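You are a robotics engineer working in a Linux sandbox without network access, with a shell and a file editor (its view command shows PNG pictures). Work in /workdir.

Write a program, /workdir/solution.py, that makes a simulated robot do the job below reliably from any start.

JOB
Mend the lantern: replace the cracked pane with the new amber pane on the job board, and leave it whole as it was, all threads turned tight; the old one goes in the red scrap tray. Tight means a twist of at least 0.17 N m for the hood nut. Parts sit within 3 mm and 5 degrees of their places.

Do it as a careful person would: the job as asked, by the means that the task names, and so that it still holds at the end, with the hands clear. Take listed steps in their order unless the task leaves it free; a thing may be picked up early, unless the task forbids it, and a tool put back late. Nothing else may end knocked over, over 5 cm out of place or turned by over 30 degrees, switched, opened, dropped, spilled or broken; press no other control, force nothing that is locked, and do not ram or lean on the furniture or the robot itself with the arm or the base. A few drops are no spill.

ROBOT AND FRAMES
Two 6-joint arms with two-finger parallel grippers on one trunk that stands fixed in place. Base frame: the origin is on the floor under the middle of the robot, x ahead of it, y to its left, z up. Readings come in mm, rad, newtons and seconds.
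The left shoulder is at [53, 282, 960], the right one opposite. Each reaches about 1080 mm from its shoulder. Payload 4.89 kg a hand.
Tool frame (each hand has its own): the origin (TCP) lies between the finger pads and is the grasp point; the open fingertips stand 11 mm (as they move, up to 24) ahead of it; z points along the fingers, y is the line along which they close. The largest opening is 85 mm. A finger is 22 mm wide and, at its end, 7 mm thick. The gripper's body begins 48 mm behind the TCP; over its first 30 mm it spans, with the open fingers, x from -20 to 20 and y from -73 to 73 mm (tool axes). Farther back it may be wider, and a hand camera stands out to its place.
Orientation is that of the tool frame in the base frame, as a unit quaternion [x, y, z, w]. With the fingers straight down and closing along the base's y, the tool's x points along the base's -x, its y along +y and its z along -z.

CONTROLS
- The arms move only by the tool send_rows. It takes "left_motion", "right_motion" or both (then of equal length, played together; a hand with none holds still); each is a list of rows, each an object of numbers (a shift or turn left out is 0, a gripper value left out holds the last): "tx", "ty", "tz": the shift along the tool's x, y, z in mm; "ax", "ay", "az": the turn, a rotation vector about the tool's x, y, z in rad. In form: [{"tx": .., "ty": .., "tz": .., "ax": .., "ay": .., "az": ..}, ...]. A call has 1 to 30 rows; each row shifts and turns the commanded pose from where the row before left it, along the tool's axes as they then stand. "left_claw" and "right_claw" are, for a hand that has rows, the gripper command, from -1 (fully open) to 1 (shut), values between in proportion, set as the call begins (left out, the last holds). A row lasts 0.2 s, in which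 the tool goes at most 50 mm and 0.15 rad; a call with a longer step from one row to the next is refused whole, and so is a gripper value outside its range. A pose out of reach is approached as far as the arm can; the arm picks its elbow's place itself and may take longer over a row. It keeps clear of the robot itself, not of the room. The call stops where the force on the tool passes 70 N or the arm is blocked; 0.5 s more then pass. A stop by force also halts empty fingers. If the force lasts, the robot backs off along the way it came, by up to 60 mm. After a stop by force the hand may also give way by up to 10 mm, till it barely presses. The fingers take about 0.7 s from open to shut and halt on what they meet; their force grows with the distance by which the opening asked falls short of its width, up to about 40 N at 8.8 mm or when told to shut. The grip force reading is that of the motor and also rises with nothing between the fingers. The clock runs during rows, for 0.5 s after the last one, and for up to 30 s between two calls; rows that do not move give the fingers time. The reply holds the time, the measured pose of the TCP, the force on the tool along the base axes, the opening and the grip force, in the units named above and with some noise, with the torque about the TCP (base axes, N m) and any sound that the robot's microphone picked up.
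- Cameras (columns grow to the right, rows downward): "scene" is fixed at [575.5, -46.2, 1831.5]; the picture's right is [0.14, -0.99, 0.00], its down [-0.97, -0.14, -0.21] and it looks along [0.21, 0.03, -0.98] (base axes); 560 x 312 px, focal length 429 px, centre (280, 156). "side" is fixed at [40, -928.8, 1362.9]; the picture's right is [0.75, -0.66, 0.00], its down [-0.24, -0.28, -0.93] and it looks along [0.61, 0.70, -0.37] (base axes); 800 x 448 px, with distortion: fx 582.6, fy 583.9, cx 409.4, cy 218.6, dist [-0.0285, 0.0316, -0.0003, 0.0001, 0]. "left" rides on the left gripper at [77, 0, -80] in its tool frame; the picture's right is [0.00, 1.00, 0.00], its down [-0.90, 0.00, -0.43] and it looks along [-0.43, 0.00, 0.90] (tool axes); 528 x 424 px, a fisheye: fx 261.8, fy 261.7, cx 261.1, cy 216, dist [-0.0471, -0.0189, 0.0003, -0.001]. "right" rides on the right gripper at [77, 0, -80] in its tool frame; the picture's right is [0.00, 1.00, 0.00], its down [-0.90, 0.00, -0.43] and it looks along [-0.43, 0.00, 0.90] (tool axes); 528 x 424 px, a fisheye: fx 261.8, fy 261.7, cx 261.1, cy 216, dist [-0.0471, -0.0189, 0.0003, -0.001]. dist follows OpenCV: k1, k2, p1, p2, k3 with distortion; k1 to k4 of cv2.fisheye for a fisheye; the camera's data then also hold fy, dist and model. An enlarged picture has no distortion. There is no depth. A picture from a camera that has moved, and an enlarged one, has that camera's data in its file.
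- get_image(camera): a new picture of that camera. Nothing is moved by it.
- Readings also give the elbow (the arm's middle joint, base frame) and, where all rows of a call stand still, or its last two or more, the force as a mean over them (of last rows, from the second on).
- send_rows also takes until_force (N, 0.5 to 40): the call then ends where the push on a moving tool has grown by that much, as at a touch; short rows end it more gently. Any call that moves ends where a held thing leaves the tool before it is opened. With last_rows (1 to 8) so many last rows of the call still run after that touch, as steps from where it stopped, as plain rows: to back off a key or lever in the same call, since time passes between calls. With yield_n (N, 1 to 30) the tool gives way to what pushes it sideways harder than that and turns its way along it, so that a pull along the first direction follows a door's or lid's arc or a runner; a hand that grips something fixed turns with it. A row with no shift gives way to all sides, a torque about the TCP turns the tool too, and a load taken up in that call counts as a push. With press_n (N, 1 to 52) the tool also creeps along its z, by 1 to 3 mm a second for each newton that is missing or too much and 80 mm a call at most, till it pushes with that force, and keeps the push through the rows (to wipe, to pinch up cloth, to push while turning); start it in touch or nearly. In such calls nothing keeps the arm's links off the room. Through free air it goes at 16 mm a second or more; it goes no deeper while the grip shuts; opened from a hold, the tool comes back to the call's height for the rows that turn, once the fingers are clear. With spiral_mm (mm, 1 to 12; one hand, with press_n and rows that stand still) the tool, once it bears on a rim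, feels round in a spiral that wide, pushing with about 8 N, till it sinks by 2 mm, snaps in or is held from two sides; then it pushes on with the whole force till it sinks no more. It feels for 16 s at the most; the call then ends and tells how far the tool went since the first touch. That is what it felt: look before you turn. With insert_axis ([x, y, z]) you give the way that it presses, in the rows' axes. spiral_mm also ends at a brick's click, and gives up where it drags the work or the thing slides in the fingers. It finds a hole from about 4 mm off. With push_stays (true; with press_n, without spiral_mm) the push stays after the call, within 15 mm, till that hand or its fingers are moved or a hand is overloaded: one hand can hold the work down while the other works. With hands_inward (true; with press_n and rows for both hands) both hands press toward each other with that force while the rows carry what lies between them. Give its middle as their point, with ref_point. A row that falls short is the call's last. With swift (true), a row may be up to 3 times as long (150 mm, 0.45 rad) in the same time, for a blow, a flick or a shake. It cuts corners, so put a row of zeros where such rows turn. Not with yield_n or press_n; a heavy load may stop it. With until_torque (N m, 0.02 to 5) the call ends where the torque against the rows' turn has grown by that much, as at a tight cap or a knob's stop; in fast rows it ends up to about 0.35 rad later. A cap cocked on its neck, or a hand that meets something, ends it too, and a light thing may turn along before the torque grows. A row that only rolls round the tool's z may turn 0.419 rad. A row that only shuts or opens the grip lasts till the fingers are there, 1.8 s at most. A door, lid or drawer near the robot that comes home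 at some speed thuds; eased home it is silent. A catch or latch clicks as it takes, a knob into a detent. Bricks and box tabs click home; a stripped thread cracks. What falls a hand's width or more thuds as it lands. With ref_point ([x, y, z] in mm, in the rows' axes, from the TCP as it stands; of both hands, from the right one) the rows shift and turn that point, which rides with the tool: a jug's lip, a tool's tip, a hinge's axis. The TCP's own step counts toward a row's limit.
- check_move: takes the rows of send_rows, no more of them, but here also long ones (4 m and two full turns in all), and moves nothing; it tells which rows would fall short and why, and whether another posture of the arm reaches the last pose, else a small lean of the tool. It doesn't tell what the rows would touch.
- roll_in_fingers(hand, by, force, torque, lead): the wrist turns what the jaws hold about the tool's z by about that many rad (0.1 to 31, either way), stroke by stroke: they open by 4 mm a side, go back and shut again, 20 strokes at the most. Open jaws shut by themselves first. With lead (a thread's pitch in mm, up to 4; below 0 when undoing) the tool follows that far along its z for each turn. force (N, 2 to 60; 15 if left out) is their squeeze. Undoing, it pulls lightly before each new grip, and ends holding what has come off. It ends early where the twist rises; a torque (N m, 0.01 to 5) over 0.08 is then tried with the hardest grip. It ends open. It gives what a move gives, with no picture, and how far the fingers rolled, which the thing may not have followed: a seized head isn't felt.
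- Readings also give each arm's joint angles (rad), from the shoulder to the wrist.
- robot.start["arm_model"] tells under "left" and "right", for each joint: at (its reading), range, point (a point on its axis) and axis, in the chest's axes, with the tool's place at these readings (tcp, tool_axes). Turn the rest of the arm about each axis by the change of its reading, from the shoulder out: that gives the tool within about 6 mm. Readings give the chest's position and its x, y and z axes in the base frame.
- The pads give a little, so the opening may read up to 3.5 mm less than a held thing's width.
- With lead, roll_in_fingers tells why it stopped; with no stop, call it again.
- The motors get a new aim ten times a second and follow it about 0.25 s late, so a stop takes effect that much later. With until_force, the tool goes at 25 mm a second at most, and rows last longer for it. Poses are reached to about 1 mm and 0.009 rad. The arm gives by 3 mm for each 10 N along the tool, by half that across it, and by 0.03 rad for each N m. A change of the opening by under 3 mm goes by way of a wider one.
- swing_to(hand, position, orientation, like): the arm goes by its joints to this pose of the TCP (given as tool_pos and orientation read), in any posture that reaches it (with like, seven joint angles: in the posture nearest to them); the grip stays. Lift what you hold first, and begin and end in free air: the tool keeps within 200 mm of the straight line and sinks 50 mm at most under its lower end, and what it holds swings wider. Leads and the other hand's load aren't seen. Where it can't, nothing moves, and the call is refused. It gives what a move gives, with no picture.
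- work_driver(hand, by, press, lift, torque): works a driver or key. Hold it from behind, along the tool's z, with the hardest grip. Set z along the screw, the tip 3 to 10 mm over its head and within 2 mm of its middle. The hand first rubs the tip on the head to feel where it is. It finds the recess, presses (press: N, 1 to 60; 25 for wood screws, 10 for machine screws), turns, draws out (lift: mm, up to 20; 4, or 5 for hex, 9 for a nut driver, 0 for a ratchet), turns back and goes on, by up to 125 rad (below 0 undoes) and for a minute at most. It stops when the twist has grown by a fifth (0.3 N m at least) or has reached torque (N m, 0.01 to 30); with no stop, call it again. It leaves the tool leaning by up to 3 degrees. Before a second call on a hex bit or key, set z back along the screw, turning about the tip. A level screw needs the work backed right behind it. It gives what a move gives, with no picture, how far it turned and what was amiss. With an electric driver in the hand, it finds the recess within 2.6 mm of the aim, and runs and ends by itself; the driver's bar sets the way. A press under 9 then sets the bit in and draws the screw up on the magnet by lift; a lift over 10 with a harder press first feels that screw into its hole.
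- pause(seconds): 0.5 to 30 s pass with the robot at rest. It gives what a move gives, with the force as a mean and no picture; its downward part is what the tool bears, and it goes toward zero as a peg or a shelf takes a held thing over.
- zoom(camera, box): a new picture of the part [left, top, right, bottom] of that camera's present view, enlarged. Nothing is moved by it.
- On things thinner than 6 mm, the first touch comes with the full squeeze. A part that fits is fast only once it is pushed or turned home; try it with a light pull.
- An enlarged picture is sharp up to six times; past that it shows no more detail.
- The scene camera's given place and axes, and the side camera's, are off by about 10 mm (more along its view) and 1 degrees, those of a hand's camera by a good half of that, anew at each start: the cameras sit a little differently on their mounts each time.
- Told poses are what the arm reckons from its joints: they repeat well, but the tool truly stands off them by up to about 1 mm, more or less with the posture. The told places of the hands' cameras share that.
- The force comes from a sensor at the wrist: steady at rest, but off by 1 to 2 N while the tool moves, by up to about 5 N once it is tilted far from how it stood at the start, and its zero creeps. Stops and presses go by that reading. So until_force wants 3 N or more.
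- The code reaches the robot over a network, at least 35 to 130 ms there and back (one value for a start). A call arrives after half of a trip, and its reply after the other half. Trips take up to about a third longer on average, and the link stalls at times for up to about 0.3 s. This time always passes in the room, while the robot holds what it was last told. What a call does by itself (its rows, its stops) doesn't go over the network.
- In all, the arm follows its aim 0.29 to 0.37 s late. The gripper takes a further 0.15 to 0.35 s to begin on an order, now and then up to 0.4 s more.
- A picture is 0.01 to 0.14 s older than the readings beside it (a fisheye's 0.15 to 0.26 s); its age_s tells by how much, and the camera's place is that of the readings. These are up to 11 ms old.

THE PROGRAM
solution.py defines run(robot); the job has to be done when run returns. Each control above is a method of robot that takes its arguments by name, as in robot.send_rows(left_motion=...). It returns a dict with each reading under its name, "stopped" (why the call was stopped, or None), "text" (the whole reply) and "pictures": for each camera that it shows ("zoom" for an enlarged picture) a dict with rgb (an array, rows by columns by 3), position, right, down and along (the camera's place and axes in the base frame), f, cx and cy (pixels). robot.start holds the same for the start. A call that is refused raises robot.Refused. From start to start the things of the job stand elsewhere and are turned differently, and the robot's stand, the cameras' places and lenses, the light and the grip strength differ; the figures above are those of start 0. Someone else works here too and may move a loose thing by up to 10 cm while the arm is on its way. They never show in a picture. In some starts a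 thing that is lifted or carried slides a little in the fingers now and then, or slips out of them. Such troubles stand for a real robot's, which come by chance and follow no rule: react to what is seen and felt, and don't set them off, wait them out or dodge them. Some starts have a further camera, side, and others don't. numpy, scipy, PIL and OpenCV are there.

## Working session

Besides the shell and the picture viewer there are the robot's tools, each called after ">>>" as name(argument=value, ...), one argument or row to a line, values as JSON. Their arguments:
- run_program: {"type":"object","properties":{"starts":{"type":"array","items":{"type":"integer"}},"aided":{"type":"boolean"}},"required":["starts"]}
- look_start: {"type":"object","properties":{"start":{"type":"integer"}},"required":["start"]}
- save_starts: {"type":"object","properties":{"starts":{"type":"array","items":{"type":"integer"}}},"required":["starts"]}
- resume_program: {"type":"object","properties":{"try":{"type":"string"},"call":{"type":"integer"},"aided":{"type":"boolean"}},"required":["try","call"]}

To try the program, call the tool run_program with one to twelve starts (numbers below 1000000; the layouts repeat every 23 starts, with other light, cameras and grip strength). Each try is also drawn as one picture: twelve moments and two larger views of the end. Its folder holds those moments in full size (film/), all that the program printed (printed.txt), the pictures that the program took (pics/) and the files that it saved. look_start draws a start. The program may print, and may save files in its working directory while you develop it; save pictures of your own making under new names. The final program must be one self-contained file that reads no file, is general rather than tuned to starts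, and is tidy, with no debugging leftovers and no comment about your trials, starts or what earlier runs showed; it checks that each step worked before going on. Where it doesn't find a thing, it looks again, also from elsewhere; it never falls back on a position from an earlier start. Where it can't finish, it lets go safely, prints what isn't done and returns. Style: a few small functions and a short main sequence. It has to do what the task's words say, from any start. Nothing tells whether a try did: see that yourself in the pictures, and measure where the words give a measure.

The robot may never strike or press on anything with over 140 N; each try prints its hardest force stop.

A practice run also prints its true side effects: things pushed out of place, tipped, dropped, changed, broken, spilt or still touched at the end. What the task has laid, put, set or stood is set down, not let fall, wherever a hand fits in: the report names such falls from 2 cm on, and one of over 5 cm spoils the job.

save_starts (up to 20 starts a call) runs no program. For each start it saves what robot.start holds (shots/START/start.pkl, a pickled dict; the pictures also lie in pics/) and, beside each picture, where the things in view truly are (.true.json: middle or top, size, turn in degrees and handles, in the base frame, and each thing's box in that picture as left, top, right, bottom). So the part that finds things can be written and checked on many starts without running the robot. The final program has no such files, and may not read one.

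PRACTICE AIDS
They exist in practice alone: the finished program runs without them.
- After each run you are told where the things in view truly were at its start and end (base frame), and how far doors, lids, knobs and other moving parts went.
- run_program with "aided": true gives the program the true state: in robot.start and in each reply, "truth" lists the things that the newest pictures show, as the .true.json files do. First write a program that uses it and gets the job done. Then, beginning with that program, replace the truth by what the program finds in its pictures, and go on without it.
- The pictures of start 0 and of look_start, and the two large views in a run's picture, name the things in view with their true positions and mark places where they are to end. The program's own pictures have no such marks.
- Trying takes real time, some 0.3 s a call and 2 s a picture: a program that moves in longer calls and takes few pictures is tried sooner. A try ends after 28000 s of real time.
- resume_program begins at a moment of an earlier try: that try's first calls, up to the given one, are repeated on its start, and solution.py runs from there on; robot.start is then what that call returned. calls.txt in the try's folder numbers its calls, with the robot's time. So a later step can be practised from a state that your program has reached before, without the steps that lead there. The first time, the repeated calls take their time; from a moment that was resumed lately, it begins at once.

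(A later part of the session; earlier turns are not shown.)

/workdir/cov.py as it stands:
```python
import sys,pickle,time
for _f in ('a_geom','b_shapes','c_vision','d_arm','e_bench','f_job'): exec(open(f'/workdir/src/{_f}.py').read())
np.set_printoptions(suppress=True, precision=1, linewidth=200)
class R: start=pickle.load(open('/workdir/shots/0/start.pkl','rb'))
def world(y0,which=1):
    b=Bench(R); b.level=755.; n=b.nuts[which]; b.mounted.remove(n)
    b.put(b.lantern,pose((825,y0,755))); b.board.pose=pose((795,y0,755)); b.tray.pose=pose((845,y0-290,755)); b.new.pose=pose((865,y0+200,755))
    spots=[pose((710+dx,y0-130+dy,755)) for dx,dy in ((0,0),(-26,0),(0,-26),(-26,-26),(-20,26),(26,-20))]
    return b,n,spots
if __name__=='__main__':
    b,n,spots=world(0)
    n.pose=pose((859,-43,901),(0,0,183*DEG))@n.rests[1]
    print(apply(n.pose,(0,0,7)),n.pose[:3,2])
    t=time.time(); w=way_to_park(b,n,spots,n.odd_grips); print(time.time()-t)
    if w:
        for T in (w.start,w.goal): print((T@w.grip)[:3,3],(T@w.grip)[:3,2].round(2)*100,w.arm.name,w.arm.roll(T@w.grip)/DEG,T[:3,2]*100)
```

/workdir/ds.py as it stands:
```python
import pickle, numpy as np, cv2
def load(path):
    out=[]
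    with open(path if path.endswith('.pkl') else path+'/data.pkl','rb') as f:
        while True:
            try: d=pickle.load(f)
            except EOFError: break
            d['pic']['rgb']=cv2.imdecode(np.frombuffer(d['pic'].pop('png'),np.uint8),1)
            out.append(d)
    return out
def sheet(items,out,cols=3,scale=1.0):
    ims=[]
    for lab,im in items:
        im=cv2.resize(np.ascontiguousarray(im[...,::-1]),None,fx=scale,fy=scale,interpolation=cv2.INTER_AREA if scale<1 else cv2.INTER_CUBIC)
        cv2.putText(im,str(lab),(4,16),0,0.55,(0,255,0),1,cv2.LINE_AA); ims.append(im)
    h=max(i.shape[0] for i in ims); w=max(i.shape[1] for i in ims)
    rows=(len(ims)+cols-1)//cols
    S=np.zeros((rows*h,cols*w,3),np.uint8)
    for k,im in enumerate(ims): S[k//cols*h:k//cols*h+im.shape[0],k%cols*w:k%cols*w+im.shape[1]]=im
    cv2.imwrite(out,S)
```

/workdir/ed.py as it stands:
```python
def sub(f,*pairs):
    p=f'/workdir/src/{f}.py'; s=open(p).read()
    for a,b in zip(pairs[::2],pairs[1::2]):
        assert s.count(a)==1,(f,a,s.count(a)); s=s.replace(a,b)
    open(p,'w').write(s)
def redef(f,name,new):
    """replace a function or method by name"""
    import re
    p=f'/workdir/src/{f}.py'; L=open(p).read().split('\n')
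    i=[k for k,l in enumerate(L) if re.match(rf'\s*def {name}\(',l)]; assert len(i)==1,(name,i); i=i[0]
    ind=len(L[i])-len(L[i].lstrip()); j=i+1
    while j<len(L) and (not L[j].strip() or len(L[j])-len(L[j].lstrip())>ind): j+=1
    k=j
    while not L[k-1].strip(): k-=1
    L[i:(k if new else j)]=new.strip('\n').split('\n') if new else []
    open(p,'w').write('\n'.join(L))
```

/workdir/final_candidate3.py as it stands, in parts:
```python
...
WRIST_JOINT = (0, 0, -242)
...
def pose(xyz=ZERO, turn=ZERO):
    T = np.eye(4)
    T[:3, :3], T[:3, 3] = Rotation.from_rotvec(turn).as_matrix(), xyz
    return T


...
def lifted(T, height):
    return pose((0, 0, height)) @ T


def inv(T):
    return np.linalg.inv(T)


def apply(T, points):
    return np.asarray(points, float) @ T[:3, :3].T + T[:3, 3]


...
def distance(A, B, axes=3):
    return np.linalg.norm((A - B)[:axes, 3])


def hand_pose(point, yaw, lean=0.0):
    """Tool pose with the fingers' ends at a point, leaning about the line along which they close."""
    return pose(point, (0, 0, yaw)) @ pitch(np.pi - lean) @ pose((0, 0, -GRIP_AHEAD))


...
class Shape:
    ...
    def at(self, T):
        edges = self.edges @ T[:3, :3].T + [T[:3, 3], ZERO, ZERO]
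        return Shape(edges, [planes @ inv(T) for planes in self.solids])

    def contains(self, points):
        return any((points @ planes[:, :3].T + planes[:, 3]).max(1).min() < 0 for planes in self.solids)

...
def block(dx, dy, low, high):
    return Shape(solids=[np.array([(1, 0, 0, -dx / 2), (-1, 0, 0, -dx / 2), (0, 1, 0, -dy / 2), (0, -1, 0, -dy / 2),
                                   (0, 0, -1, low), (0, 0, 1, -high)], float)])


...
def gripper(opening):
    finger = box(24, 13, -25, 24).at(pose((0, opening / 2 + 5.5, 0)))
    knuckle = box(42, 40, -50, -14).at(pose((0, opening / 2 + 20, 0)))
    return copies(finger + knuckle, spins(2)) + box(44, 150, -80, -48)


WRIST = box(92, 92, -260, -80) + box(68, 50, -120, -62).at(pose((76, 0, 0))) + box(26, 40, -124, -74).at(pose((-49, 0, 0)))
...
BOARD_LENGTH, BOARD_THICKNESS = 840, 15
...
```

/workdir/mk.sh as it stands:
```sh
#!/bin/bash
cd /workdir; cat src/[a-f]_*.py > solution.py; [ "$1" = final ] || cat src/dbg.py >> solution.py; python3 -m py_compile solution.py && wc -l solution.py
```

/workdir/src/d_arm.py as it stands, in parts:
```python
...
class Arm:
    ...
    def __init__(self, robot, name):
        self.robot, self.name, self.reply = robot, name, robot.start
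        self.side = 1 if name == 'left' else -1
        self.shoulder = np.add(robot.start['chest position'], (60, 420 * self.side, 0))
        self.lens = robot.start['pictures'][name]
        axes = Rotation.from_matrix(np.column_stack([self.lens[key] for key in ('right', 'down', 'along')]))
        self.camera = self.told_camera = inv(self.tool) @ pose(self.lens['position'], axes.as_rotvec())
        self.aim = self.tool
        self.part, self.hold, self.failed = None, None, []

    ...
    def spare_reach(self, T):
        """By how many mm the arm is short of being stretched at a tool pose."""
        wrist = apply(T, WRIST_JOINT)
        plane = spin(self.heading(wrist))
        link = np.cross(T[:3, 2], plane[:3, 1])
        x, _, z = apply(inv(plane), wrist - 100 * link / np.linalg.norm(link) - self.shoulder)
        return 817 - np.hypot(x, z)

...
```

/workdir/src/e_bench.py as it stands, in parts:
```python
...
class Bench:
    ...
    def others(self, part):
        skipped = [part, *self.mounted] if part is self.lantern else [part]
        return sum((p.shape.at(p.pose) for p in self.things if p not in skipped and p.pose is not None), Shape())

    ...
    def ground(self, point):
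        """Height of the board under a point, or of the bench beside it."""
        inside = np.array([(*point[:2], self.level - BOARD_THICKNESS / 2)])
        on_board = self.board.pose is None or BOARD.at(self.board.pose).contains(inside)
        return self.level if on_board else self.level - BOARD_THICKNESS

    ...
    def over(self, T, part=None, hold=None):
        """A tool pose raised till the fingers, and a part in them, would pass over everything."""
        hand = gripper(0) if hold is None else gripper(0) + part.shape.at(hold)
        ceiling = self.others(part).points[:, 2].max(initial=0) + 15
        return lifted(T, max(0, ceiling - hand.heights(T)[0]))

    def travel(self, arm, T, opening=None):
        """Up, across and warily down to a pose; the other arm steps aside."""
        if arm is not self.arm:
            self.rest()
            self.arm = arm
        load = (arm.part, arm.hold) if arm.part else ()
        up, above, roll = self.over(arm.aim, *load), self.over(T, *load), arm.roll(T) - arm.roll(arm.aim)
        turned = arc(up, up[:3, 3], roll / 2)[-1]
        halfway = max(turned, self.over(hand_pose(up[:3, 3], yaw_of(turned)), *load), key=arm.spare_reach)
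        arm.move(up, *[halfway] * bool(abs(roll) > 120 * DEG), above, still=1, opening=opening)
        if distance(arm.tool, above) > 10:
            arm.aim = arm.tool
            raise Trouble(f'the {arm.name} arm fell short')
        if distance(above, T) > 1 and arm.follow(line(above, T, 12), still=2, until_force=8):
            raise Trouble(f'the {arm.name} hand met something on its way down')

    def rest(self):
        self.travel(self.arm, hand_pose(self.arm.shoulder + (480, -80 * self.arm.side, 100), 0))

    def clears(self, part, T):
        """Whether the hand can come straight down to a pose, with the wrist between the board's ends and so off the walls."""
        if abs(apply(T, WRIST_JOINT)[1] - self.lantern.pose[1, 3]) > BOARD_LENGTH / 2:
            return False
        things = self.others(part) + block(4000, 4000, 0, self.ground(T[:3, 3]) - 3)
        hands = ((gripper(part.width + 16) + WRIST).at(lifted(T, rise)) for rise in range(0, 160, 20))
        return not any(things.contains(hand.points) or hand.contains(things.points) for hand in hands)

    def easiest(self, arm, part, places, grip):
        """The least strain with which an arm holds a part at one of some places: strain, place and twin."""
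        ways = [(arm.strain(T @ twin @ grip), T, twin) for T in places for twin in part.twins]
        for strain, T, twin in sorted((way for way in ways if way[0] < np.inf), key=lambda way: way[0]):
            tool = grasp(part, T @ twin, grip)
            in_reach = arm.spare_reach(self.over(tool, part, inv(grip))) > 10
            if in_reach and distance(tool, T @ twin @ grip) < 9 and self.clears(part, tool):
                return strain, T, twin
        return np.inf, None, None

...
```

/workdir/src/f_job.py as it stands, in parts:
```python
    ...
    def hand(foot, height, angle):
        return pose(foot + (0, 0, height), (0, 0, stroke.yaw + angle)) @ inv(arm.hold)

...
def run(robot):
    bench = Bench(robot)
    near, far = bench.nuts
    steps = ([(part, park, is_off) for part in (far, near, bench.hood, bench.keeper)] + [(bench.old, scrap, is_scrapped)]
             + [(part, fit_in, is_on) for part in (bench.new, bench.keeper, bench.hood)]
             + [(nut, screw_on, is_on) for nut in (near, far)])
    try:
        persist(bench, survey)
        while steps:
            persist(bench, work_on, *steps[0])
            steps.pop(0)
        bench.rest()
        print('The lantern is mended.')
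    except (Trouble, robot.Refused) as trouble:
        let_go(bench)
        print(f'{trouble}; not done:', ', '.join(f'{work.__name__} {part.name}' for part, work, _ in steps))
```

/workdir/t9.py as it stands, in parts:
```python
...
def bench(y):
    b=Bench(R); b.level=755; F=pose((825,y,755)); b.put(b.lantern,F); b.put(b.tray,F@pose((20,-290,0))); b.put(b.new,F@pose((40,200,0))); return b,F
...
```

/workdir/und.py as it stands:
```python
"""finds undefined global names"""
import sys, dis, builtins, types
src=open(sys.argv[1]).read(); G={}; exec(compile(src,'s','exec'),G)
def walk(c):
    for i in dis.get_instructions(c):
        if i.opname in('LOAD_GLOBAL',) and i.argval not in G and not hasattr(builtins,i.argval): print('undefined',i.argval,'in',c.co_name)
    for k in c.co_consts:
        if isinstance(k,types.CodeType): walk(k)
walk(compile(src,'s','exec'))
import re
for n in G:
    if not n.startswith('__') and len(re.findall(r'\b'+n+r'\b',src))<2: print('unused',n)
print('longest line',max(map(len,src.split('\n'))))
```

```bash
cd /workdir && python3 - <<'EOF'
from ed import *
sub('d_arm', "        self.lens = robot.start['pictures'][name]\n", "        self.home = hand_pose(self.shoulder + (480, -80 * self.side, 100), 0)\n        self.lens = robot.start['pictures'][name]\n")
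sub('e_bench', """        if arm is not self.arm:
            self.rest()
""", """        if arm is not self.arm:
            self.travel(self.arm, self.arm.home)
""", """            in_reach = arm.spare_reach(self.over(tool, part, inv(grip))) > 10
            if in_reach and distance(tool, T @ twin @ grip) < 9 and self.clears(part, tool):
""", """            in_reach = arm.spare_reach(self.over(tool, part, inv(grip))) > 10
            if in_reach and distance(tool, T @ twin @ grip) < 9 and self.clears(arm, part, tool):
""")
redef('e_bench', 'rest', '')
redef('e_bench', 'clears', '''    def clears(self, arm, part, T):
        """Whether a hand can come straight down to a pose: off the other hand, the walls beyond the board and all on it."""
        crowded = any(distance(T, other.home, 2) < 220 for other in self.arms if other is not arm)
        if crowded or abs(apply(T, WRIST_JOINT)[1] - self.lantern.pose[1, 3]) > BOARD_LENGTH / 2:
            return False
        things = self.others(part) + block(4000, 4000, 0, self.ground(T[:3, 3]) - 3)
        hands = ((gripper(part.width + 16) + WRIST).at(lifted(T, rise)) for rise in range(0, 160, 20))
        return not any(things.contains(hand.points) or hand.contains(things.points) for hand in hands)
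''')
sub('f_job', "        bench.rest()\n", "        bench.travel(bench.arm, bench.arm.home)\n")
EOF
grep -n 'rest()' src/*.py *.py | grep -v -E '^(e[0-9]|final|solution)' | head; cat cov2.py | head -50; grep -h '^  plan' runs/047_*/log.txt | awk '{print $2,$3,$4}' | sort | uniq -c
```

```text
h130.py:46:    bench.rest()
res.py:32:    bench.rest()
import sys
from cov import *
import cov
def samples(kind,N):
    r=np.random.default_rng(1); out=[]
    while len(out)<N:
        y0=r.choice([-50,0,0,0,50,100]); which=r.integers(2); rest=r.integers(3)
        if kind=='hood':
            p=STUDS[which][:2,3]+r.normal(0,22,2); z=901
            if abs(p).max()>60 or np.linalg.norm(p)<44 or min(np.linalg.norm(p-s[:2,3]) for s in STUDS)<13: continue
        else:
            p=(np.array([(-90,45),(0,-95)][which])+r.normal(0,50,2)); z=755
            if abs(p).max()<78 or p[0]<-180 or p[0]>120 or p[1]<-190 or p[1]>150: continue
        out.append((y0,which,rest,p,z,r.uniform(0,2*np.pi)))
    return out
def G(leans,shifts=(0,),rolls=(0,)): return [g@pose((0,0,18),(a*DEG,0,0))@pose((s,0,-18)) for a in rolls for s in shifts for g in grips((0,0,9),[0],leans)]
base=make_nut('n',None,None).grips
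more=(75,-75,105,-105,165,-165)
allv=(0,15,-15,30,-30,55,-55,75,-75,90,-90,105,-105,165,-165,180,150,-150)
SETS=[('base',base),('leans',G(more)),('150',G((150,-150,125,-125))),('shift',G(allv,(7,-7))),('roll',G((0,15,-15,165,-165,180),(0,),(12,-12))),('faces',[pose((0,0,9))@pitch(90*DEG)@g for g in grips((0,0,3),(90,-90),(0,15,-15))])]
SETS=[('base',base),('odd',make_nut('n',None,None).odd_grips)]
def feasible(b,n,gs):
    things=b.others(n); near=things.points[np.linalg.norm(things.points[:,:2]-n.pose[:2,3],axis=1)<250]
    b.others=lambda part,t=things: t
    return any(b.easiest(arm,n,[n.pose],g)[0]<np.inf for g in gs for arm in b.arms)
if __name__=='__main__':
    from collections import Counter
    C=Counter()
    for y0,which,rest,p,z,a in samples(sys.argv[1],int(sys.argv[2])):
        b,n,spots=world(y0,which)
        n.pose=pose((825+p[0],y0+p[1],z),(0,0,a))@n.rests[rest]
        r=next((name for name,gs in SETS if feasible(b,n,gs)),None)
        C[r]+=1
        if r!='base': print(y0,which,rest,p,round(a/DEG),r,flush=True)
    print(C)
      1 #7 0.89 0.71
      1 #7 0.91 0.71
      1 #7 0.91 0.72
      1 #7 0.91 0.74
      1 #7 0.92 0.70
      1 #7 0.92 0.72
      1 #7 0.92 0.73
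      1 #7 0.92 0.74
      1 #7 0.92 0.75
      1 #7 0.92 0.77
      1 #7 0.93 0.73
      1 #7 0.96 0.75
      2 hood ('left', (-1,
      1 hood ('left', (-2,
      3 hood ('left', (-3,
      1 hood ('left', (-31,
      1 hood ('left', (-4,
      3 hood ('left', (-45,
      1 hood ('left', (-6,
      1 hood ('left', (-8,
      1 hood ('left', (-9,
     33 hood ('left', (0,
     12 hood ('left', (1,
      1 hood ('left', (14,
      2 hood ('left', (2,
      6 hood ('left', (45,
      1 hood ('left', (9,
      1 hood ('right', (33,
      1 hood ('right', (45,
      1 hood ('right', (49,
      7 hood None 
      1 keeper ('left', (-150,
      1 keeper ('left', (-33,
      5 keeper ('left', (-90,
      1 keeper ('left', (1,
      8 keeper ('right', (-1,
      2 keeper ('right', (-10,
      4 keeper ('right', (-11,
      1 keeper ('right', (-12,
      3 keeper ('right', (-16,
      2 keeper ('right', (-19,
      1 keeper ('right', (-21,
      3 keeper ('right', (-22,
      1 keeper ('right', (-3,
      1 keeper ('right', (-31,
      1 keeper ('right', (-33,
      1 keeper ('right', (-6,
      1 keeper ('right', (-7,
      2 keeper ('right', (-78,
      1 keeper ('right', (-8,
      2 keeper ('right', (-86,
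     28 keeper ('right', (0,
      8 keeper ('right', (1,
      1 keeper ('right', (12,
      2 keeper ('right', (17,
      1 keeper ('right', (19,
      1 keeper ('right', (23,
      1 keeper ('right', (30,
      2 keeper ('right', (31,
      1 keeper ('right', (33,
      1 keeper ('right', (4,
      1 keeper ('right', (47,
      2 keeper ('right', (48,
      2 keeper ('right', (49,
      1 keeper ('right', (51,
      1 keeper ('right', (52,
      1 keeper ('right', (54,
      2 keeper ('right', (57,
      1 keeper ('right', (6,
      1 keeper ('right', (60,
      1 keeper ('right', (68,
      1 keeper ('right', (72,
      1 keeper ('right', (78,
      2 keeper ('right', (79,
      1 keeper ('right', (8,
      1 keeper ('right', (94,
      1 keeper ('right', (95,
     12 keeper None 
```

```bash
cd /workdir && ./mk.sh final && python3 und.py solution.py && ./mk.sh && sed -i 's/bench.rest()/bench.travel(bench.arm, bench.arm.home)/' res.py && cp -r src old/src_048
```

```text
1222 solution.py
longest line 127
1292 solution.py
```

>>> run_program(
  starts=[164,165,166,167,168,169,170,171,172,173,174,175],
)

```text
start 164: the program ran to its end; ended at 879 s after 412 calls; force stops 0; side effects: none; picture: runs/048_start164/film.png
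truly, at the start (base frame, mm): amber pane middle [865.0, 250.0, 812.0], turned -90.0 degrees; amber pane middle [825.0, 0.0, 828.0], turned 0.0 degrees; amber pane middle [825.0, 100.0, 828.0], turned 0.0 degrees; brass keeper middle [825.0, 50.0, 892.0], turned -90.0 degrees; lantern hood middle [825.0, 50.0, 923.0], turned -90.0 degrees; hood nut middle [775.0, 100.0, 908.0], turned -90.0 degrees; hood nut middle [875.0, 0.0, 908.0], turned -90.0 degrees; cracked pane middle [775.0, 50.0, 828.0], turned -90.0 degrees; red scrap tray top [845.0, -240.0, 759.0], turned -90.0 degrees; scrap tray middle [845.0, -240.0, 770.0], turned -90.0 degrees
truly, at the end (base frame, mm): amber pane middle [774.0, 49.0, 828.0], turned -90.0 degrees; amber pane middle [825.0, -1.0, 828.0], turned 0.0 degrees; amber pane middle [875.0, 49.0, 828.0], turned -90.0 degrees; amber pane middle [824.0, 99.0, 828.0], turned 0.0 degrees; brass keeper middle [824.0, 50.0, 892.0], turned -90.0 degrees; lantern hood middle [825.0, 49.0, 923.0], turned -90.0 degrees; hood nut middle [774.0, 99.0, 908.0], turned -68.0 degrees; hood nut middle [874.0, -1.0, 908.0], turned -6.0 degrees; cracked pane middle [846.0, -265.0, 761.0], turned -180.0 degrees; red scrap tray top [845.0, -240.0, 759.0], turned -90.0 degrees; scrap tray middle [845.0, -240.0, 770.0], turned -90.0 degrees
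the keeper slipped out of the fingers
twist 0.27
The near nut is tight at 0.27 N m.
twist 0.26
The far nut is tight at 0.26 N m.
The lantern is mended.
t 878.5 pics 83 cpu 67

start 165: the program ran to its end; ended at 865 s after 392 calls; force stops 0; side effects: none; picture: runs/048_start165/film.png
truly, at the start (base frame, mm): amber pane middle [865.0, 200.0, 812.0], turned -90.0 degrees; amber pane middle [825.0, -50.0, 828.0], turned 0.0 degrees; amber pane middle [825.0, 50.0, 828.0], turned 0.0 degrees; brass keeper middle [825.0, 0.0, 892.0], turned -90.0 degrees; lantern hood middle [825.0, 0.0, 923.0], turned -90.0 degrees; hood nut middle [775.0, 50.0, 908.0], turned -90.0 degrees; hood nut middle [875.0, -50.0, 908.0], turned -90.0 degrees; cracked pane middle [775.0, 0.0, 828.0], turned -90.0 degrees; red scrap tray top [845.0, -290.0, 759.0], turned -90.0 degrees
truly, at the end (base frame, mm): amber pane middle [774.0, 0.0, 828.0], turned -90.0 degrees; amber pane middle [824.0, -50.0, 828.0], turned 0.0 degrees; amber pane middle [874.0, 0.0, 828.0], turned -90.0 degrees; amber pane middle [824.0, 50.0, 828.0], turned 0.0 degrees; brass keeper middle [825.0, 0.0, 892.0], turned -90.0 degrees; lantern hood middle [825.0, 1.0, 923.0], turned -90.0 degrees; hood nut middle [775.0, 50.0, 908.0], turned -64.0 degrees; hood nut middle [874.0, -50.0, 908.0], turned 8.0 degrees; cracked pane middle [846.0, -315.0, 761.0], turned -180.0 degrees; red scrap tray top [845.0, -290.0, 759.0], turned -90.0 degrees; scrap tray middle [845.0, -290.0, 770.0], turned -90.0 degrees
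twist 0.26
The near nut is tight at 0.26 N m.
twist 0.27
The far nut is tight at 0.27 N m.
The lantern is mended.
t 865.4 pics 80 cpu 67

start 166: the program ran to its end; ended at 964 s after 444 calls; force stops 0; side effects: none; picture: runs/048_start166/film.png
truly, at the start (base frame, mm): amber pane middle [865.0, 200.0, 812.0], turned -90.0 degrees; amber pane middle [825.0, -50.0, 828.0], turned 0.0 degrees; amber pane middle [825.0, 50.0, 828.0], turned 0.0 degrees; brass keeper middle [825.0, 0.0, 892.0], turned -90.0 degrees; lantern hood middle [825.0, 0.0, 923.0], turned -90.0 degrees; hood nut middle [775.0, 50.0, 908.0], turned -90.0 degrees; hood nut middle [875.0, -50.0, 908.0], turned -90.0 degrees; cracked pane middle [775.0, 0.0, 828.0], turned -90.0 degrees; red scrap tray top [845.0, -290.0, 759.0], turned -90.0 degrees
truly, at the end (base frame, mm): amber pane middle [774.0, -3.0, 828.0], turned -91.0 degrees; amber pane middle [824.0, -54.0, 828.0], turned 0.0 degrees; amber pane middle [825.0, 47.0, 828.0], turned -1.0 degrees; brass keeper middle [824.0, -3.0, 892.0], turned -90.0 degrees; lantern hood middle [825.0, -4.0, 923.0], turned -91.0 degrees; hood nut middle [775.0, 47.0, 908.0], turned 10.0 degrees; hood nut middle [873.0, -54.0, 908.0], turned 2.0 degrees; cracked pane middle [846.0, -315.0, 761.0], turned -180.0 degrees; red scrap tray top [845.0, -291.0, 759.0], turned -90.0 degrees; scrap tray middle [845.0, -291.0, 770.0], turned -90.0 degrees
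the fingers missed the near nut
twist 0.28
The near nut is tight at 0.28 N m.
twist 0.28
The far nut is tight at 0.28 N m.
The lantern is mended.
t 964.5 pics 90 cpu 80

start 167: the program ran to its end; ended at 952 s after 450 calls; force stops 0; side effects: none; picture: runs/048_start167/film.png
truly, at the start (base frame, mm): amber pane middle [865.0, 200.0, 812.0], turned -90.0 degrees; amber pane middle [825.0, -50.0, 828.0], turned 0.0 degrees; amber pane middle [825.0, 50.0, 828.0], turned 0.0 degrees; brass keeper middle [825.0, 0.0, 892.0], turned -90.0 degrees; lantern hood middle [825.0, 0.0, 923.0], turned -90.0 degrees; hood nut middle [775.0, 50.0, 908.0], turned -90.0 degrees; hood nut middle [875.0, -50.0, 908.0], turned -90.0 degrees; cracked pane middle [775.0, 0.0, 828.0], turned -90.0 degrees; red scrap tray top [845.0, -290.0, 759.0], turned -90.0 degrees; scrap tray middle [845.0, -290.0, 770.0], turned -90.0 degrees
truly, at the end (base frame, mm): amber pane middle [776.0, -3.0, 828.0], turned -90.0 degrees; amber pane middle [826.0, -52.0, 828.0], turned 0.0 degrees; amber pane middle [876.0, -2.0, 828.0], turned -90.0 degrees; amber pane middle [826.0, 48.0, 828.0], turned 1.0 degrees; brass keeper middle [826.0, -2.0, 892.0], turned -89.0 degrees; lantern hood middle [827.0, -2.0, 923.0], turned -90.0 degrees; hood nut middle [776.0, 48.0, 908.0], turned -66.0 degrees; hood nut middle [876.0, -52.0, 908.0], turned -59.0 degrees; cracked pane middle [848.0, -315.0, 761.0], turned 180.0 degrees; red scrap tray top [845.0, -291.0, 759.0], turned -90.0 degrees; scrap tray middle [845.0, -291.0, 770.0], turned -90.0 degrees
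the far nut slipped out of the fingers
the keeper slipped out of the fingers
twist 0.26
The near nut is tight at 0.26 N m.
twist 0.26
The far nut is tight at 0.26 N m.
The lantern is mended.
t 951.7 pics 93 cpu 79

start 168: the program ran to its end; ended at 850 s after 381 calls; force stops 0; side effects: none; picture: runs/048_start168/film.png
truly, at the start (base frame, mm): amber pane middle [865.0, 150.0, 812.0], turned -90.0 degrees; amber pane middle [825.0, -100.0, 828.0], turned 0.0 degrees; amber pane middle [825.0, 0.0, 828.0], turned 0.0 degrees; brass keeper middle [825.0, -50.0, 892.0], turned -90.0 degrees; lantern hood middle [825.0, -50.0, 923.0], turned -90.0 degrees; hood nut middle [775.0, 0.0, 908.0], turned -90.0 degrees; hood nut middle [875.0, -100.0, 908.0], turned -90.0 degrees; cracked pane middle [775.0, -50.0, 828.0], turned -90.0 degrees; red scrap tray top [845.0, -340.0, 759.0], turned -90.0 degrees; scrap tray middle [845.0, -340.0, 770.0], turned -90.0 degrees; lantern frame middle [824.0, -50.0, 830.0], turned -90.0 degrees; job board middle [795.0, -50.0, 755.0], turned -90.0 degrees
truly, at the end (base frame, mm): amber pane middle [775.0, -52.0, 828.0], turned -90.0 degrees; amber pane middle [825.0, -101.0, 828.0], turned 0.0 degrees; amber pane middle [875.0, -51.0, 828.0], turned -90.0 degrees; amber pane middle [825.0, -1.0, 828.0], turned 0.0 degrees; brass keeper middle [825.0, -52.0, 892.0], turned -90.0 degrees; lantern hood middle [825.0, -51.0, 923.0], turned -90.0 degrees; hood nut middle [775.0, -1.0, 908.0], turned -64.0 degrees; hood nut middle [875.0, -102.0, 908.0], turned -3.0 degrees; cracked pane middle [846.0, -365.0, 761.0], turned -180.0 degrees; red scrap tray top [845.0, -341.0, 759.0], turned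 -90.0 degrees; scrap tray middle [845.0, -341.0, 770.0], turned -90.0 degrees
twist 0.25
The near nut is tight at 0.25 N m.
twist 0.29
The far nut is tight at 0.29 N m.
The lantern is mended.
t 849.5 pics 79 cpu 64

start 169: the program ran to its end; ended at 1017 s after 461 calls; force stops 0; side effects: none; picture: runs/048_start169/film.png
truly, at the start (base frame, mm): amber pane middle [865.0, 200.0, 812.0], turned -90.0 degrees; amber pane middle [825.0, -50.0, 828.0], turned 0.0 degrees; amber pane middle [875.0, 0.0, 828.0], turned -90.0 degrees; amber pane middle [825.0, 50.0, 828.0], turned 0.0 degrees; brass keeper middle [825.0, 0.0, 892.0], turned -90.0 degrees; lantern hood middle [825.0, 0.0, 923.0], turned -90.0 degrees; hood nut middle [775.0, 50.0, 908.0], turned -90.0 degrees; hood nut middle [875.0, -50.0, 908.0], turned -90.0 degrees; cracked pane middle [775.0, 0.0, 828.0], turned -90.0 degrees; red scrap tray top [845.0, -290.0, 759.0], turned -90.0 degrees; scrap tray middle [845.0, -290.0, 770.0], turned -90.0 degrees
truly, at the end (base frame, mm): amber pane middle [775.0, -1.0, 828.0], turned -91.0 degrees; amber pane middle [825.0, -52.0, 828.0], turned -1.0 degrees; amber pane middle [875.0, -2.0, 828.0], turned -91.0 degrees; amber pane middle [826.0, 49.0, 828.0], turned -1.0 degrees; brass keeper middle [825.0, -2.0, 892.0], turned -91.0 degrees; lantern hood middle [826.0, -1.0, 923.0], turned -91.0 degrees; hood nut middle [776.0, 49.0, 908.0], turned -61.0 degrees; hood nut middle [875.0, -52.0, 908.0], turned -17.0 degrees; cracked pane middle [846.0, -315.0, 761.0], turned 180.0 degrees; red scrap tray top [845.0, -290.0, 759.0], turned -90.0 degrees; scrap tray middle [845.0, -290.0, 770.0], turned -90.0 degrees
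the far nut slipped out of the fingers
the left hand met something on its way down
twist 0.26
The near nut is tight at 0.26 N m.
twist 0.28
The far nut is tight at 0.28 N m.
The lantern is mended.
t 1016.5 pics 96 cpu 72

start 170: the program ran to its end; ended at 998 s after 446 calls; force stops 0; side effects: none; picture: runs/048_start170/film.png
truly, at the start (base frame, mm): amber pane middle [865.0, 150.0, 812.0], turned -90.0 degrees; amber pane middle [825.0, -100.0, 828.0], turned 0.0 degrees; amber pane middle [825.0, 0.0, 828.0], turned 0.0 degrees; brass keeper middle [825.0, -50.0, 892.0], turned -90.0 degrees; lantern hood middle [825.0, -50.0, 923.0], turned -90.0 degrees; hood nut middle [775.0, 0.0, 908.0], turned -90.0 degrees; hood nut middle [875.0, -100.0, 908.0], turned -90.0 degrees; cracked pane middle [775.0, -50.0, 828.0], turned -90.0 degrees; red scrap tray top [845.0, -340.0, 759.0], turned -90.0 degrees
truly, at the end (base frame, mm): amber pane middle [775.0, -50.0, 828.0], turned -90.0 degrees; amber pane middle [825.0, -101.0, 828.0], turned 0.0 degrees; amber pane middle [875.0, -51.0, 828.0], turned -90.0 degrees; amber pane middle [826.0, -1.0, 828.0], turned 0.0 degrees; brass keeper middle [824.0, -50.0, 892.0], turned -90.0 degrees; lantern hood middle [825.0, -51.0, 923.0], turned -90.0 degrees; hood nut middle [775.0, 0.0, 908.0], turned -69.0 degrees; hood nut middle [875.0, -101.0, 908.0], turned 58.0 degrees; cracked pane middle [847.0, -368.0, 761.0], turned -180.0 degrees; red scrap tray top [845.0, -344.0, 759.0], turned -90.0 degrees; scrap tray middle [845.0, -344.0, 770.0], turned -90.0 degrees
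the far nut slipped out of the fingers
twist 0.28
The near nut is tight at 0.28 N m.
twist 0.26
The far nut is tight at 0.26 N m.
The lantern is mended.
t 998.1 pics 93 cpu 107

start 171: the program ran to its end; ended at 856 s after 392 calls; force stops 0; side effects: none; picture: runs/048_start171/film.png
truly, at the start (base frame, mm): amber pane middle [865.0, 200.0, 812.0], turned -90.0 degrees; amber pane middle [825.0, -50.0, 828.0], turned 0.0 degrees; amber pane middle [825.0, 50.0, 828.0], turned 0.0 degrees; brass keeper middle [825.0, 0.0, 892.0], turned -90.0 degrees; lantern hood middle [825.0, 0.0, 923.0], turned -90.0 degrees; hood nut middle [775.0, 50.0, 908.0], turned -90.0 degrees; hood nut middle [875.0, -50.0, 908.0], turned -90.0 degrees; cracked pane middle [775.0, 0.0, 828.0], turned -90.0 degrees; red scrap tray top [845.0, -290.0, 759.0], turned -90.0 degrees
truly, at the end (base frame, mm): amber pane middle [776.0, -2.0, 828.0], turned -90.0 degrees; amber pane middle [825.0, -51.0, 828.0], turned -1.0 degrees; amber pane middle [876.0, -2.0, 828.0], turned -90.0 degrees; amber pane middle [826.0, 48.0, 828.0], turned 0.0 degrees; brass keeper middle [826.0, -2.0, 892.0], turned -90.0 degrees; lantern hood middle [826.0, -1.0, 923.0], turned -91.0 degrees; hood nut middle [776.0, 49.0, 908.0], turned -66.0 degrees; hood nut middle [875.0, -52.0, 908.0], turned 47.0 degrees; cracked pane middle [848.0, -315.0, 761.0], turned -180.0 degrees; red scrap tray top [845.0, -291.0, 759.0], turned -90.0 degrees; scrap tray middle [845.0, -291.0, 770.0], turned -90.0 degrees
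the far nut slipped out of the fingers
twist 0.26
The near nut is tight at 0.26 N m.
twist 0.27
The far nut is tight at 0.27 N m.
The lantern is mended.
t 856.0 pics 82 cpu 66

start 172: the program ran to its end; ended at 873 s after 392 calls; force stops 0; side effects: none; picture: runs/048_start172/film.png
truly, at the start (base frame, mm): amber pane middle [865.0, 200.0, 812.0], turned -90.0 degrees; amber pane middle [825.0, -50.0, 828.0], turned 0.0 degrees; amber pane middle [825.0, 50.0, 828.0], turned 0.0 degrees; brass keeper middle [825.0, 0.0, 892.0], turned -90.0 degrees; lantern hood middle [825.0, 0.0, 923.0], turned -90.0 degrees; hood nut middle [775.0, 50.0, 908.0], turned -90.0 degrees; hood nut middle [875.0, -50.0, 908.0], turned -90.0 degrees; cracked pane middle [775.0, 0.0, 828.0], turned -90.0 degrees; red scrap tray top [845.0, -290.0, 759.0], turned -90.0 degrees
truly, at the end (base frame, mm): amber pane middle [775.0, -1.0, 828.0], turned -90.0 degrees; amber pane middle [825.0, -51.0, 828.0], turned 0.0 degrees; amber pane middle [875.0, -1.0, 828.0], turned -90.0 degrees; amber pane middle [826.0, 49.0, 828.0], turned 0.0 degrees; brass keeper middle [825.0, -2.0, 892.0], turned -90.0 degrees; lantern hood middle [826.0, -1.0, 923.0], turned -90.0 degrees; hood nut middle [776.0, 49.0, 908.0], turned -64.0 degrees; hood nut middle [875.0, -52.0, 908.0], turned 8.0 degrees; cracked pane middle [845.0, -314.0, 761.0], turned 179.0 degrees; red scrap tray top [845.0, -290.0, 759.0], turned -90.0 degrees; scrap tray middle [845.0, -290.0, 770.0], turned -90.0 degrees
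twist 0.28
The near nut is tight at 0.28 N m.
twist 0.25
The far nut is tight at 0.25 N m.
The lantern is mended.
t 872.9 pics 80 cpu 67

start 173: the program ran to its end; ended at 879 s after 402 calls; force stops 0; side effects: none; picture: runs/048_start173/film.png
truly, at the start (base frame, mm): amber pane middle [865.0, 200.0, 812.0], turned -90.0 degrees; amber pane middle [825.0, -50.0, 828.0], turned 0.0 degrees; amber pane middle [825.0, 50.0, 828.0], turned 0.0 degrees; brass keeper middle [825.0, 0.0, 892.0], turned -90.0 degrees; lantern hood middle [825.0, 0.0, 923.0], turned -90.0 degrees; hood nut middle [775.0, 50.0, 908.0], turned -90.0 degrees; hood nut middle [875.0, -50.0, 908.0], turned -90.0 degrees; cracked pane middle [775.0, 0.0, 828.0], turned -90.0 degrees; red scrap tray top [845.0, -290.0, 759.0], turned -90.0 degrees; scrap tray middle [845.0, -290.0, 770.0], turned -90.0 degrees; lantern frame middle [824.0, 0.0, 830.0], turned -90.0 degrees
truly, at the end (base frame, mm): amber pane middle [776.0, -2.0, 828.0], turned -90.0 degrees; amber pane middle [826.0, -52.0, 828.0], turned 0.0 degrees; amber pane middle [876.0, -2.0, 828.0], turned -90.0 degrees; amber pane middle [826.0, 48.0, 828.0], turned 0.0 degrees; brass keeper middle [826.0, -1.0, 892.0], turned -90.0 degrees; lantern hood middle [827.0, -2.0, 923.0], turned -90.0 degrees; hood nut middle [776.0, 48.0, 908.0], turned -61.0 degrees; hood nut middle [876.0, -52.0, 908.0], turned 5.0 degrees; cracked pane middle [846.0, -314.0, 761.0], turned 180.0 degrees; red scrap tray top [845.0, -290.0, 759.0], turned -90.0 degrees; scrap tray middle [845.0, -290.0, 770.0], turned -90.0 degrees
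the fingers missed the hood
twist 0.27
The near nut is tight at 0.27 N m.
twist 0.26
The far nut is tight at 0.26 N m.
The lantern is mended.
t 879.0 pics 86 cpu 74

start 174: the program ran to its end; ended at 847 s after 391 calls; force stops 0; side effects: none; picture: runs/048_start174/film.png
truly, at the start (base frame, mm): amber pane middle [865.0, 200.0, 812.0], turned -90.0 degrees; amber pane middle [825.0, -50.0, 828.0], turned 0.0 degrees; amber pane middle [825.0, 50.0, 828.0], turned 0.0 degrees; brass keeper middle [825.0, 0.0, 892.0], turned -90.0 degrees; lantern hood middle [825.0, 0.0, 923.0], turned -90.0 degrees; hood nut middle [775.0, 50.0, 908.0], turned -90.0 degrees; hood nut middle [875.0, -50.0, 908.0], turned -90.0 degrees; cracked pane middle [775.0, 0.0, 828.0], turned -90.0 degrees; red scrap tray top [845.0, -290.0, 759.0], turned -90.0 degrees
truly, at the end (base frame, mm): amber pane middle [775.0, -2.0, 828.0], turned -90.0 degrees; amber pane middle [826.0, -51.0, 828.0], turned 0.0 degrees; amber pane middle [876.0, -1.0, 828.0], turned -90.0 degrees; amber pane middle [825.0, 49.0, 828.0], turned 0.0 degrees; brass keeper middle [825.0, -1.0, 892.0], turned -90.0 degrees; lantern hood middle [826.0, -1.0, 923.0], turned -90.0 degrees; hood nut middle [775.0, 49.0, 908.0], turned -62.0 degrees; hood nut middle [876.0, -51.0, 908.0], turned 5.0 degrees; cracked pane middle [845.0, -314.0, 761.0], turned 180.0 degrees; red scrap tray top [845.0, -290.0, 759.0], turned -90.0 degrees; scrap tray middle [845.0, -290.0, 770.0], turned -90.0 degrees
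twist 0.25
The near nut is tight at 0.25 N m.
twist 0.25
The far nut is tight at 0.25 N m.
The lantern is mended.
t 847.2 pics 80 cpu 67

start 175: the program ran to its end; ended at 852 s after 398 calls; force stops 0; side effects: none; picture: runs/048_start175/film.png
truly, at the start (base frame, mm): amber pane middle [865.0, 200.0, 812.0], turned -90.0 degrees; amber pane middle [825.0, -50.0, 828.0], turned 0.0 degrees; amber pane middle [825.0, 50.0, 828.0], turned 0.0 degrees; brass keeper middle [825.0, 0.0, 892.0], turned -90.0 degrees; lantern hood middle [825.0, 0.0, 923.0], turned -90.0 degrees; hood nut middle [775.0, 50.0, 908.0], turned -90.0 degrees; hood nut middle [875.0, -50.0, 908.0], turned -90.0 degrees; cracked pane middle [775.0, 0.0, 828.0], turned -90.0 degrees; red scrap tray top [845.0, -290.0, 759.0], turned -90.0 degrees; scrap tray middle [845.0, -290.0, 770.0], turned -90.0 degrees
truly, at the end (base frame, mm): amber pane middle [775.0, -2.0, 828.0], turned -90.0 degrees; amber pane middle [826.0, -51.0, 828.0], turned 0.0 degrees; amber pane middle [875.0, -1.0, 828.0], turned -90.0 degrees; amber pane middle [825.0, 49.0, 828.0], turned 0.0 degrees; brass keeper middle [826.0, -2.0, 892.0], turned -90.0 degrees; lantern hood middle [826.0, -2.0, 923.0], turned -89.0 degrees; hood nut middle [775.0, 48.0, 908.0], turned -64.0 degrees; hood nut middle [876.0, -51.0, 908.0], turned 0.0 degrees; cracked pane middle [845.0, -315.0, 761.0], turned 180.0 degrees; red scrap tray top [845.0, -291.0, 759.0], turned -90.0 degrees; scrap tray middle [845.0, -291.0, 770.0], turned -90.0 degrees
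twist 0.27
The near nut is tight at 0.27 N m.
twist 0.26
The far nut is tight at 0.26 N m.
The lantern is mended.
t 852.1 pics 80 cpu 65
```

```bash
cd /workdir; grep -n -B10 -A22 'TROUBLE the left hand met' runs/048_start169/log.txt | cut -c1-180; echo ......; grep -n -B8 -A26 'TROUBLE the fingers missed' runs/048_start166/log.txt | cut -c1-180; echo; grep -h '^  held' runs/048*/log.txt | awk '{n=$2; s=""; for(i=3;i<=NF;i++){ if ($i ~ /^#/) {s=$(i+1); break} else n=n" "$i}; print n"|"s}' | sort -t'|' -k1,1 -k2,2n | awk -F'|' '{c[$1]++; if (c[$1]<=8) l[$1]=l[$1]" "$2} END {for (k in c) print k, c[k], l[k]}'
```

```text
272-  stud #48 0.89 0.89 0.51 [875.6  -51.53 901.75] [ 0.3 -0.2  0. ]
273-    l t=504.5 n=16 [865.4, 198.8, 944.7] F [0.7, -0.6, 0.2] Tz -0.02 op 20.5 {'t_claw': 0.53} 
274-    l t=506.1 n=3 [865.4, 198.5, 934.7] F [0.3, -0.4, 0.5] Tz -0.02 op 20.5 {'_force': 8.0} 
275-  sight new pane True #49 0.89 [865.4 198.6 755.6  -0.    0.    0.2] 
276-    l t=508.6 n=3 [865.4, 198.7, 902.4] F [0.2, -0.3, 0.2] Tz -0.01 op 20.5 {'_force': 8.0} 
277-    l t=511.0 n=8 [865.5, 198.8, 863.1] F [0.4, -0.4, 0.2] Tz -0.01 op 20.5 {'_force': 4.0} 
278-    l t=512.4 n=1 [865.5, 198.8, 863.1] F [0.5, -0.4, 0.4] Tz -0.05 op 4.1 {'t_claw': 1.0} 
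279-    l t=514.3 n=6 [865.6, 198.8, 888.9] F [0.2, -0.6, 0.3] Tz -0.03 op 4.1 {'_force': 8.0} 
280-    l t=518.6 n=18 [775.4, -2.7, 1027.0] F [0.3, -0.2, -0.6] Tz -0.01 op 4.1  
281-    l t=520.0 n=4 [775.4, -2.4, 1021.0] F [0.4, 0.4, 1.0] Tz -0.03 op 4.1 {'_force': 8.0} ['stopped in row 2 (left hand): the force on the tool changed by as much as was asked;
282:TROUBLE the left hand met something on its way down
283-    l t=523.4 n=13 [865.9, 199.0, 1028.8] F [0.1, -0.7, -1.1] Tz -0.01 op 4.1  
284-    l t=526.0 n=5 [865.7, 199.0, 994.2] F [0.5, -0.5, -1.1] Tz -0.02 op 4.1 {'_force': 8.0} 
285-  held new pane #50 0.58 0.57 0.56 [ 0.2 -0.2  4.5 -0.3  0.   0.4] 
286-    l t=527.5 n=3 [865.7, 199.0, 989.3] F [0.2, -0.3, -1.0] Tz -0.02 op 4.1  
287-    l t=528.8 n=3 [865.9, 198.9, 988.8] F [0.5, -0.2, -1.0] Tz -0.02 op 4.1  
288-    l t=531.0 n=7 [866.0, 198.8, 975.7] F [0.3, -0.2, -0.4] Tz -0.01 op 4.1 {'_force': 4.0} 
289-    l t=535.6 n=25 [866.0, 198.7, 889.3] F [0.7, -0.2, 1.0] Tz -0.03 op 4.1 {'_force': 5.0} ['stopped in row 20 (left hand): the force on the tool changed by as much as was ask
290-    l t=537.7 n=7 [865.4, 198.1, 995.2] F [0.4, -0.3, -1.4] Tz -0.02 op 4.1  
291-  held new pane #51 0.55 0.54 0.53 [ 0.2  0.  -1.1 -0.   0.2 -0.3] 
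292-    l t=539.2 n=3 [865.3, 198.2, 987.2] F [0.2, -0.1, -0.6] Tz -0.01 op 4.1  
293-    l t=540.6 n=3 [865.6, 198.0, 987.8] F [0.3, -0.5, -0.7] Tz -0.03 op 4.1  
294-    l t=542.7 n=7 [865.8, 198.1, 974.7] F [0.4, -0.6, -0.6] Tz 0.02 op 4.1 {'_force': 4.0} 
295-    l t=547.3 n=25 [866.1, 198.0, 889.4] F [0.7, -0.4, 1.9] Tz -0.04 op 4.1 {'_force': 5.0} ['stopped in row 20 (left hand): the force on the tool changed by as much as was ask
296-    l t=549.5 n=7 [865.4, 198.1, 994.6] F [0.3, -0.6, -1.1] Tz -0.02 op 4.1  
297-  held new pane #52 0.59 0.58 0.56 [ 0.3 -0.  -1.6 -0.   0.1  0.2] 
298-    l t=551.0 n=3 [866.7, 197.7, 985.6] F [0.7, -0.3, -0.7] Tz -0.02 op 4.1  
299-    l t=552.3 n=3 [866.8, 198.8, 986.2] F [0.4, -0.4, -0.7] Tz 0.0 op 4.1  
300-    l t=554.5 n=7 [866.5, 198.9, 973.1] F [-0.1, 0.2, -0.9] Tz -0.02 op 4.1 {'_force': 4.0} 
301-    l t=559.0 n=25 [866.5, 198.6, 889.1] F [0.6, -0.4, 1.2] Tz -0.01 op 4.1 {'_force': 5.0} ['stopped in row 20 (left hand): the force on the tool changed by as much as was ask
302-    l t=561.1 n=7 [866.6, 198.7, 992.4] F [0.8, -0.1, -1.3] Tz -0.02 op 4.1  
303-  held new pane #53 0.59 0.58 0.55 [ 0.1  0.2  0.2  0.3  0.1 -0.3] 
304-    l t=562.6 n=3 [864.1, 198.6, 986.2] F [0.4, -0.4, -0.7] Tz -0.03 op 4.1  
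......
363-  stroke left -18 150
364-    l t=623.7 n=8 [790.4, 148.6, 988.5] F [0.1, 0.0, -0.1] Tz -0.02 op 41.3 {'t_claw': 0.05} 
365-    l t=631.0 n=15 [790.3, 149.2, 834.1] F [-0.3, 0.2, 0.1] Tz 0.0 op 41.3 {'_force': 8.0} 
366-  sight near nut True #70 0.81 [790.5 149.4 755.5   0.    0.  -15.1] 
367-    l t=633.5 n=3 [790.5, 150.0, 801.8] F [0.2, -0.1, -0.1] Tz -0.01 op 41.3 {'_force': 8.0} 
368-    l t=634.8 n=3 [790.7, 149.0, 801.6] F [-0.1, 0.1, -0.3] Tz -0.01 op 41.3  
369-    l t=636.4 n=5 [790.9, 149.1, 781.5] F [-0.1, 0.1, 0.3] Tz 0.0 op 41.3 {'_force': 4.0} 
370-    l t=637.9 n=1 [790.9, 149.1, 781.5] F [-0.1, -0.3, 0.3] Tz 0.0 op 0.0 {'t_claw': 1.0} 
371:TROUBLE the fingers missed the near nut
372-    l t=639.4 n=2 [790.9, 149.2, 781.5] F [-0.2, 0.0, -0.3] Tz -0.01 op 12.2 {'t_claw': 0.72} 
373-    l t=648.3 n=18 [790.1, 150.1, 988.6] F [-0.2, -0.2, -0.8] Tz -0.04 op 12.2 {'_force': 15.0} 
374-    l t=651.0 n=6 [760.4, 150.3, 1003.1] F [0.2, 0.1, -0.1] Tz -0.02 op 85.1 {'t_claw': -1.0} 
375-  (hunt #70 0.81
376-  identify near nut False #71 0.02 0.02 0.02 0.02 [790.5 149.4 755.5   0.    0.  -15.1] -> [790.5 149.4 755.5   0.    0.  -15.1] 
377-    l t=656.2 n=6 [794.5, 218.8, 1002.4] F [0.2, -0.1, -0.1] Tz -0.02 op 85.1 {'t_claw': -1.0} 
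378-  (hunt #72 0.88 0.55 0.48 0.32
379-  (tint 0.96
380-  identify near nut True #73 0.93 0.93 0.93 0.90 [834.   84.7 751.2   0.    0.    0.6] -> [832.4  86.3 755.5   0.    0.    0.6] 
381-  hunt near nut True #73 0.93 0.93 0.93 0.90
382-    l t=662.4 n=9 [793.3, -1.5, 1003.9] F [-0.1, 0.1, 0.2] Tz -0.02 op 85.1 {'t_claw': -1.0} 
383-  (hunt #73 0.93 0.93 0.93 0.90
384-  identify lantern True #74 0.67 0.67 0.67 0.67 [824.8  -2.3 755.6  -0.   -0.1  -1. ] -> [824.9  -2.5 755.6  -0.1  -0.2  -1.1] 
385-  stroke left -18 150
386-    l t=665.9 n=8 [818.7, 148.8, 1003.0] F [-0.1, -0.4, -0.1] Tz -0.01 op 85.1 {'t_claw': -1.0} 
387-  spot near nut 75 [-36. 150.   0.]
388-  plan near nut ('left', (-74, 25), (-15, 25), array([788.9, 147.5, 755.6,   0. ,   0. ,   0. ]))
389-    l t=671.2 n=14 [829.6, 94.8, 991.8] F [0.1, 0.8, 0.3] Tz -0.02 op 40.3 {'t_claw': 0.05} 
390-    l t=678.5 n=15 [830.1, 94.0, 836.4] F [0.1, 0.2, 0.6] Tz 0.0 op 40.3 {'_force': 8.0} 
391-  sight near nut True #76 0.75 [833.7  87.7 755.5   0.    0.  -59.6] 
392-    l t=680.9 n=3 [831.0, 95.1, 804.4] F [0.1, 0.5, 1.0] Tz -0.02 op 40.3 {'_force': 8.0} 
393-    l t=682.2 n=3 [832.0, 95.1, 804.6] F [0.4, 0.1, 1.3] Tz -0.03 op 40.3  
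394-    l t=683.9 n=5 [832.2, 95.3, 783.8] F [0.6, 0.5, 0.8] Tz -0.04 op 40.3 {'_force': 4.0} 
395-    l t=685.3 n=1 [832.1, 95.3, 783.7] F [0.0, 0.1, 1.1] Tz 0.0 op 25.0 {'t_claw': 1.0} 
396-    l t=687.2 n=6 [832.2, 95.0, 808.4] F [0.3, 0.8, -0.1] Tz -0.06 op 25.0 {'_force': 8.0} 
397-    l t=691.6 n=19 [781.7, 150.5, 992.8] F [-0.5, 0.2, 1.1] Tz -0.01 op 25.0  

far nut 12  0.74 0.75 0.76 0.81 0.81 0.81 0.84 0.86
new pane 22  0.55 0.58 0.59 0.59 0.59 0.67 0.70 0.76
near nut 12  0.75 0.78 0.79 0.80 0.80 0.81 0.81 0.81
hood 13  0.63 0.64 0.66 0.66 0.67 0.67 0.68 0.69
keeper 12  0.59 0.62 0.67 0.69 0.71 0.71 0.71 0.73
```

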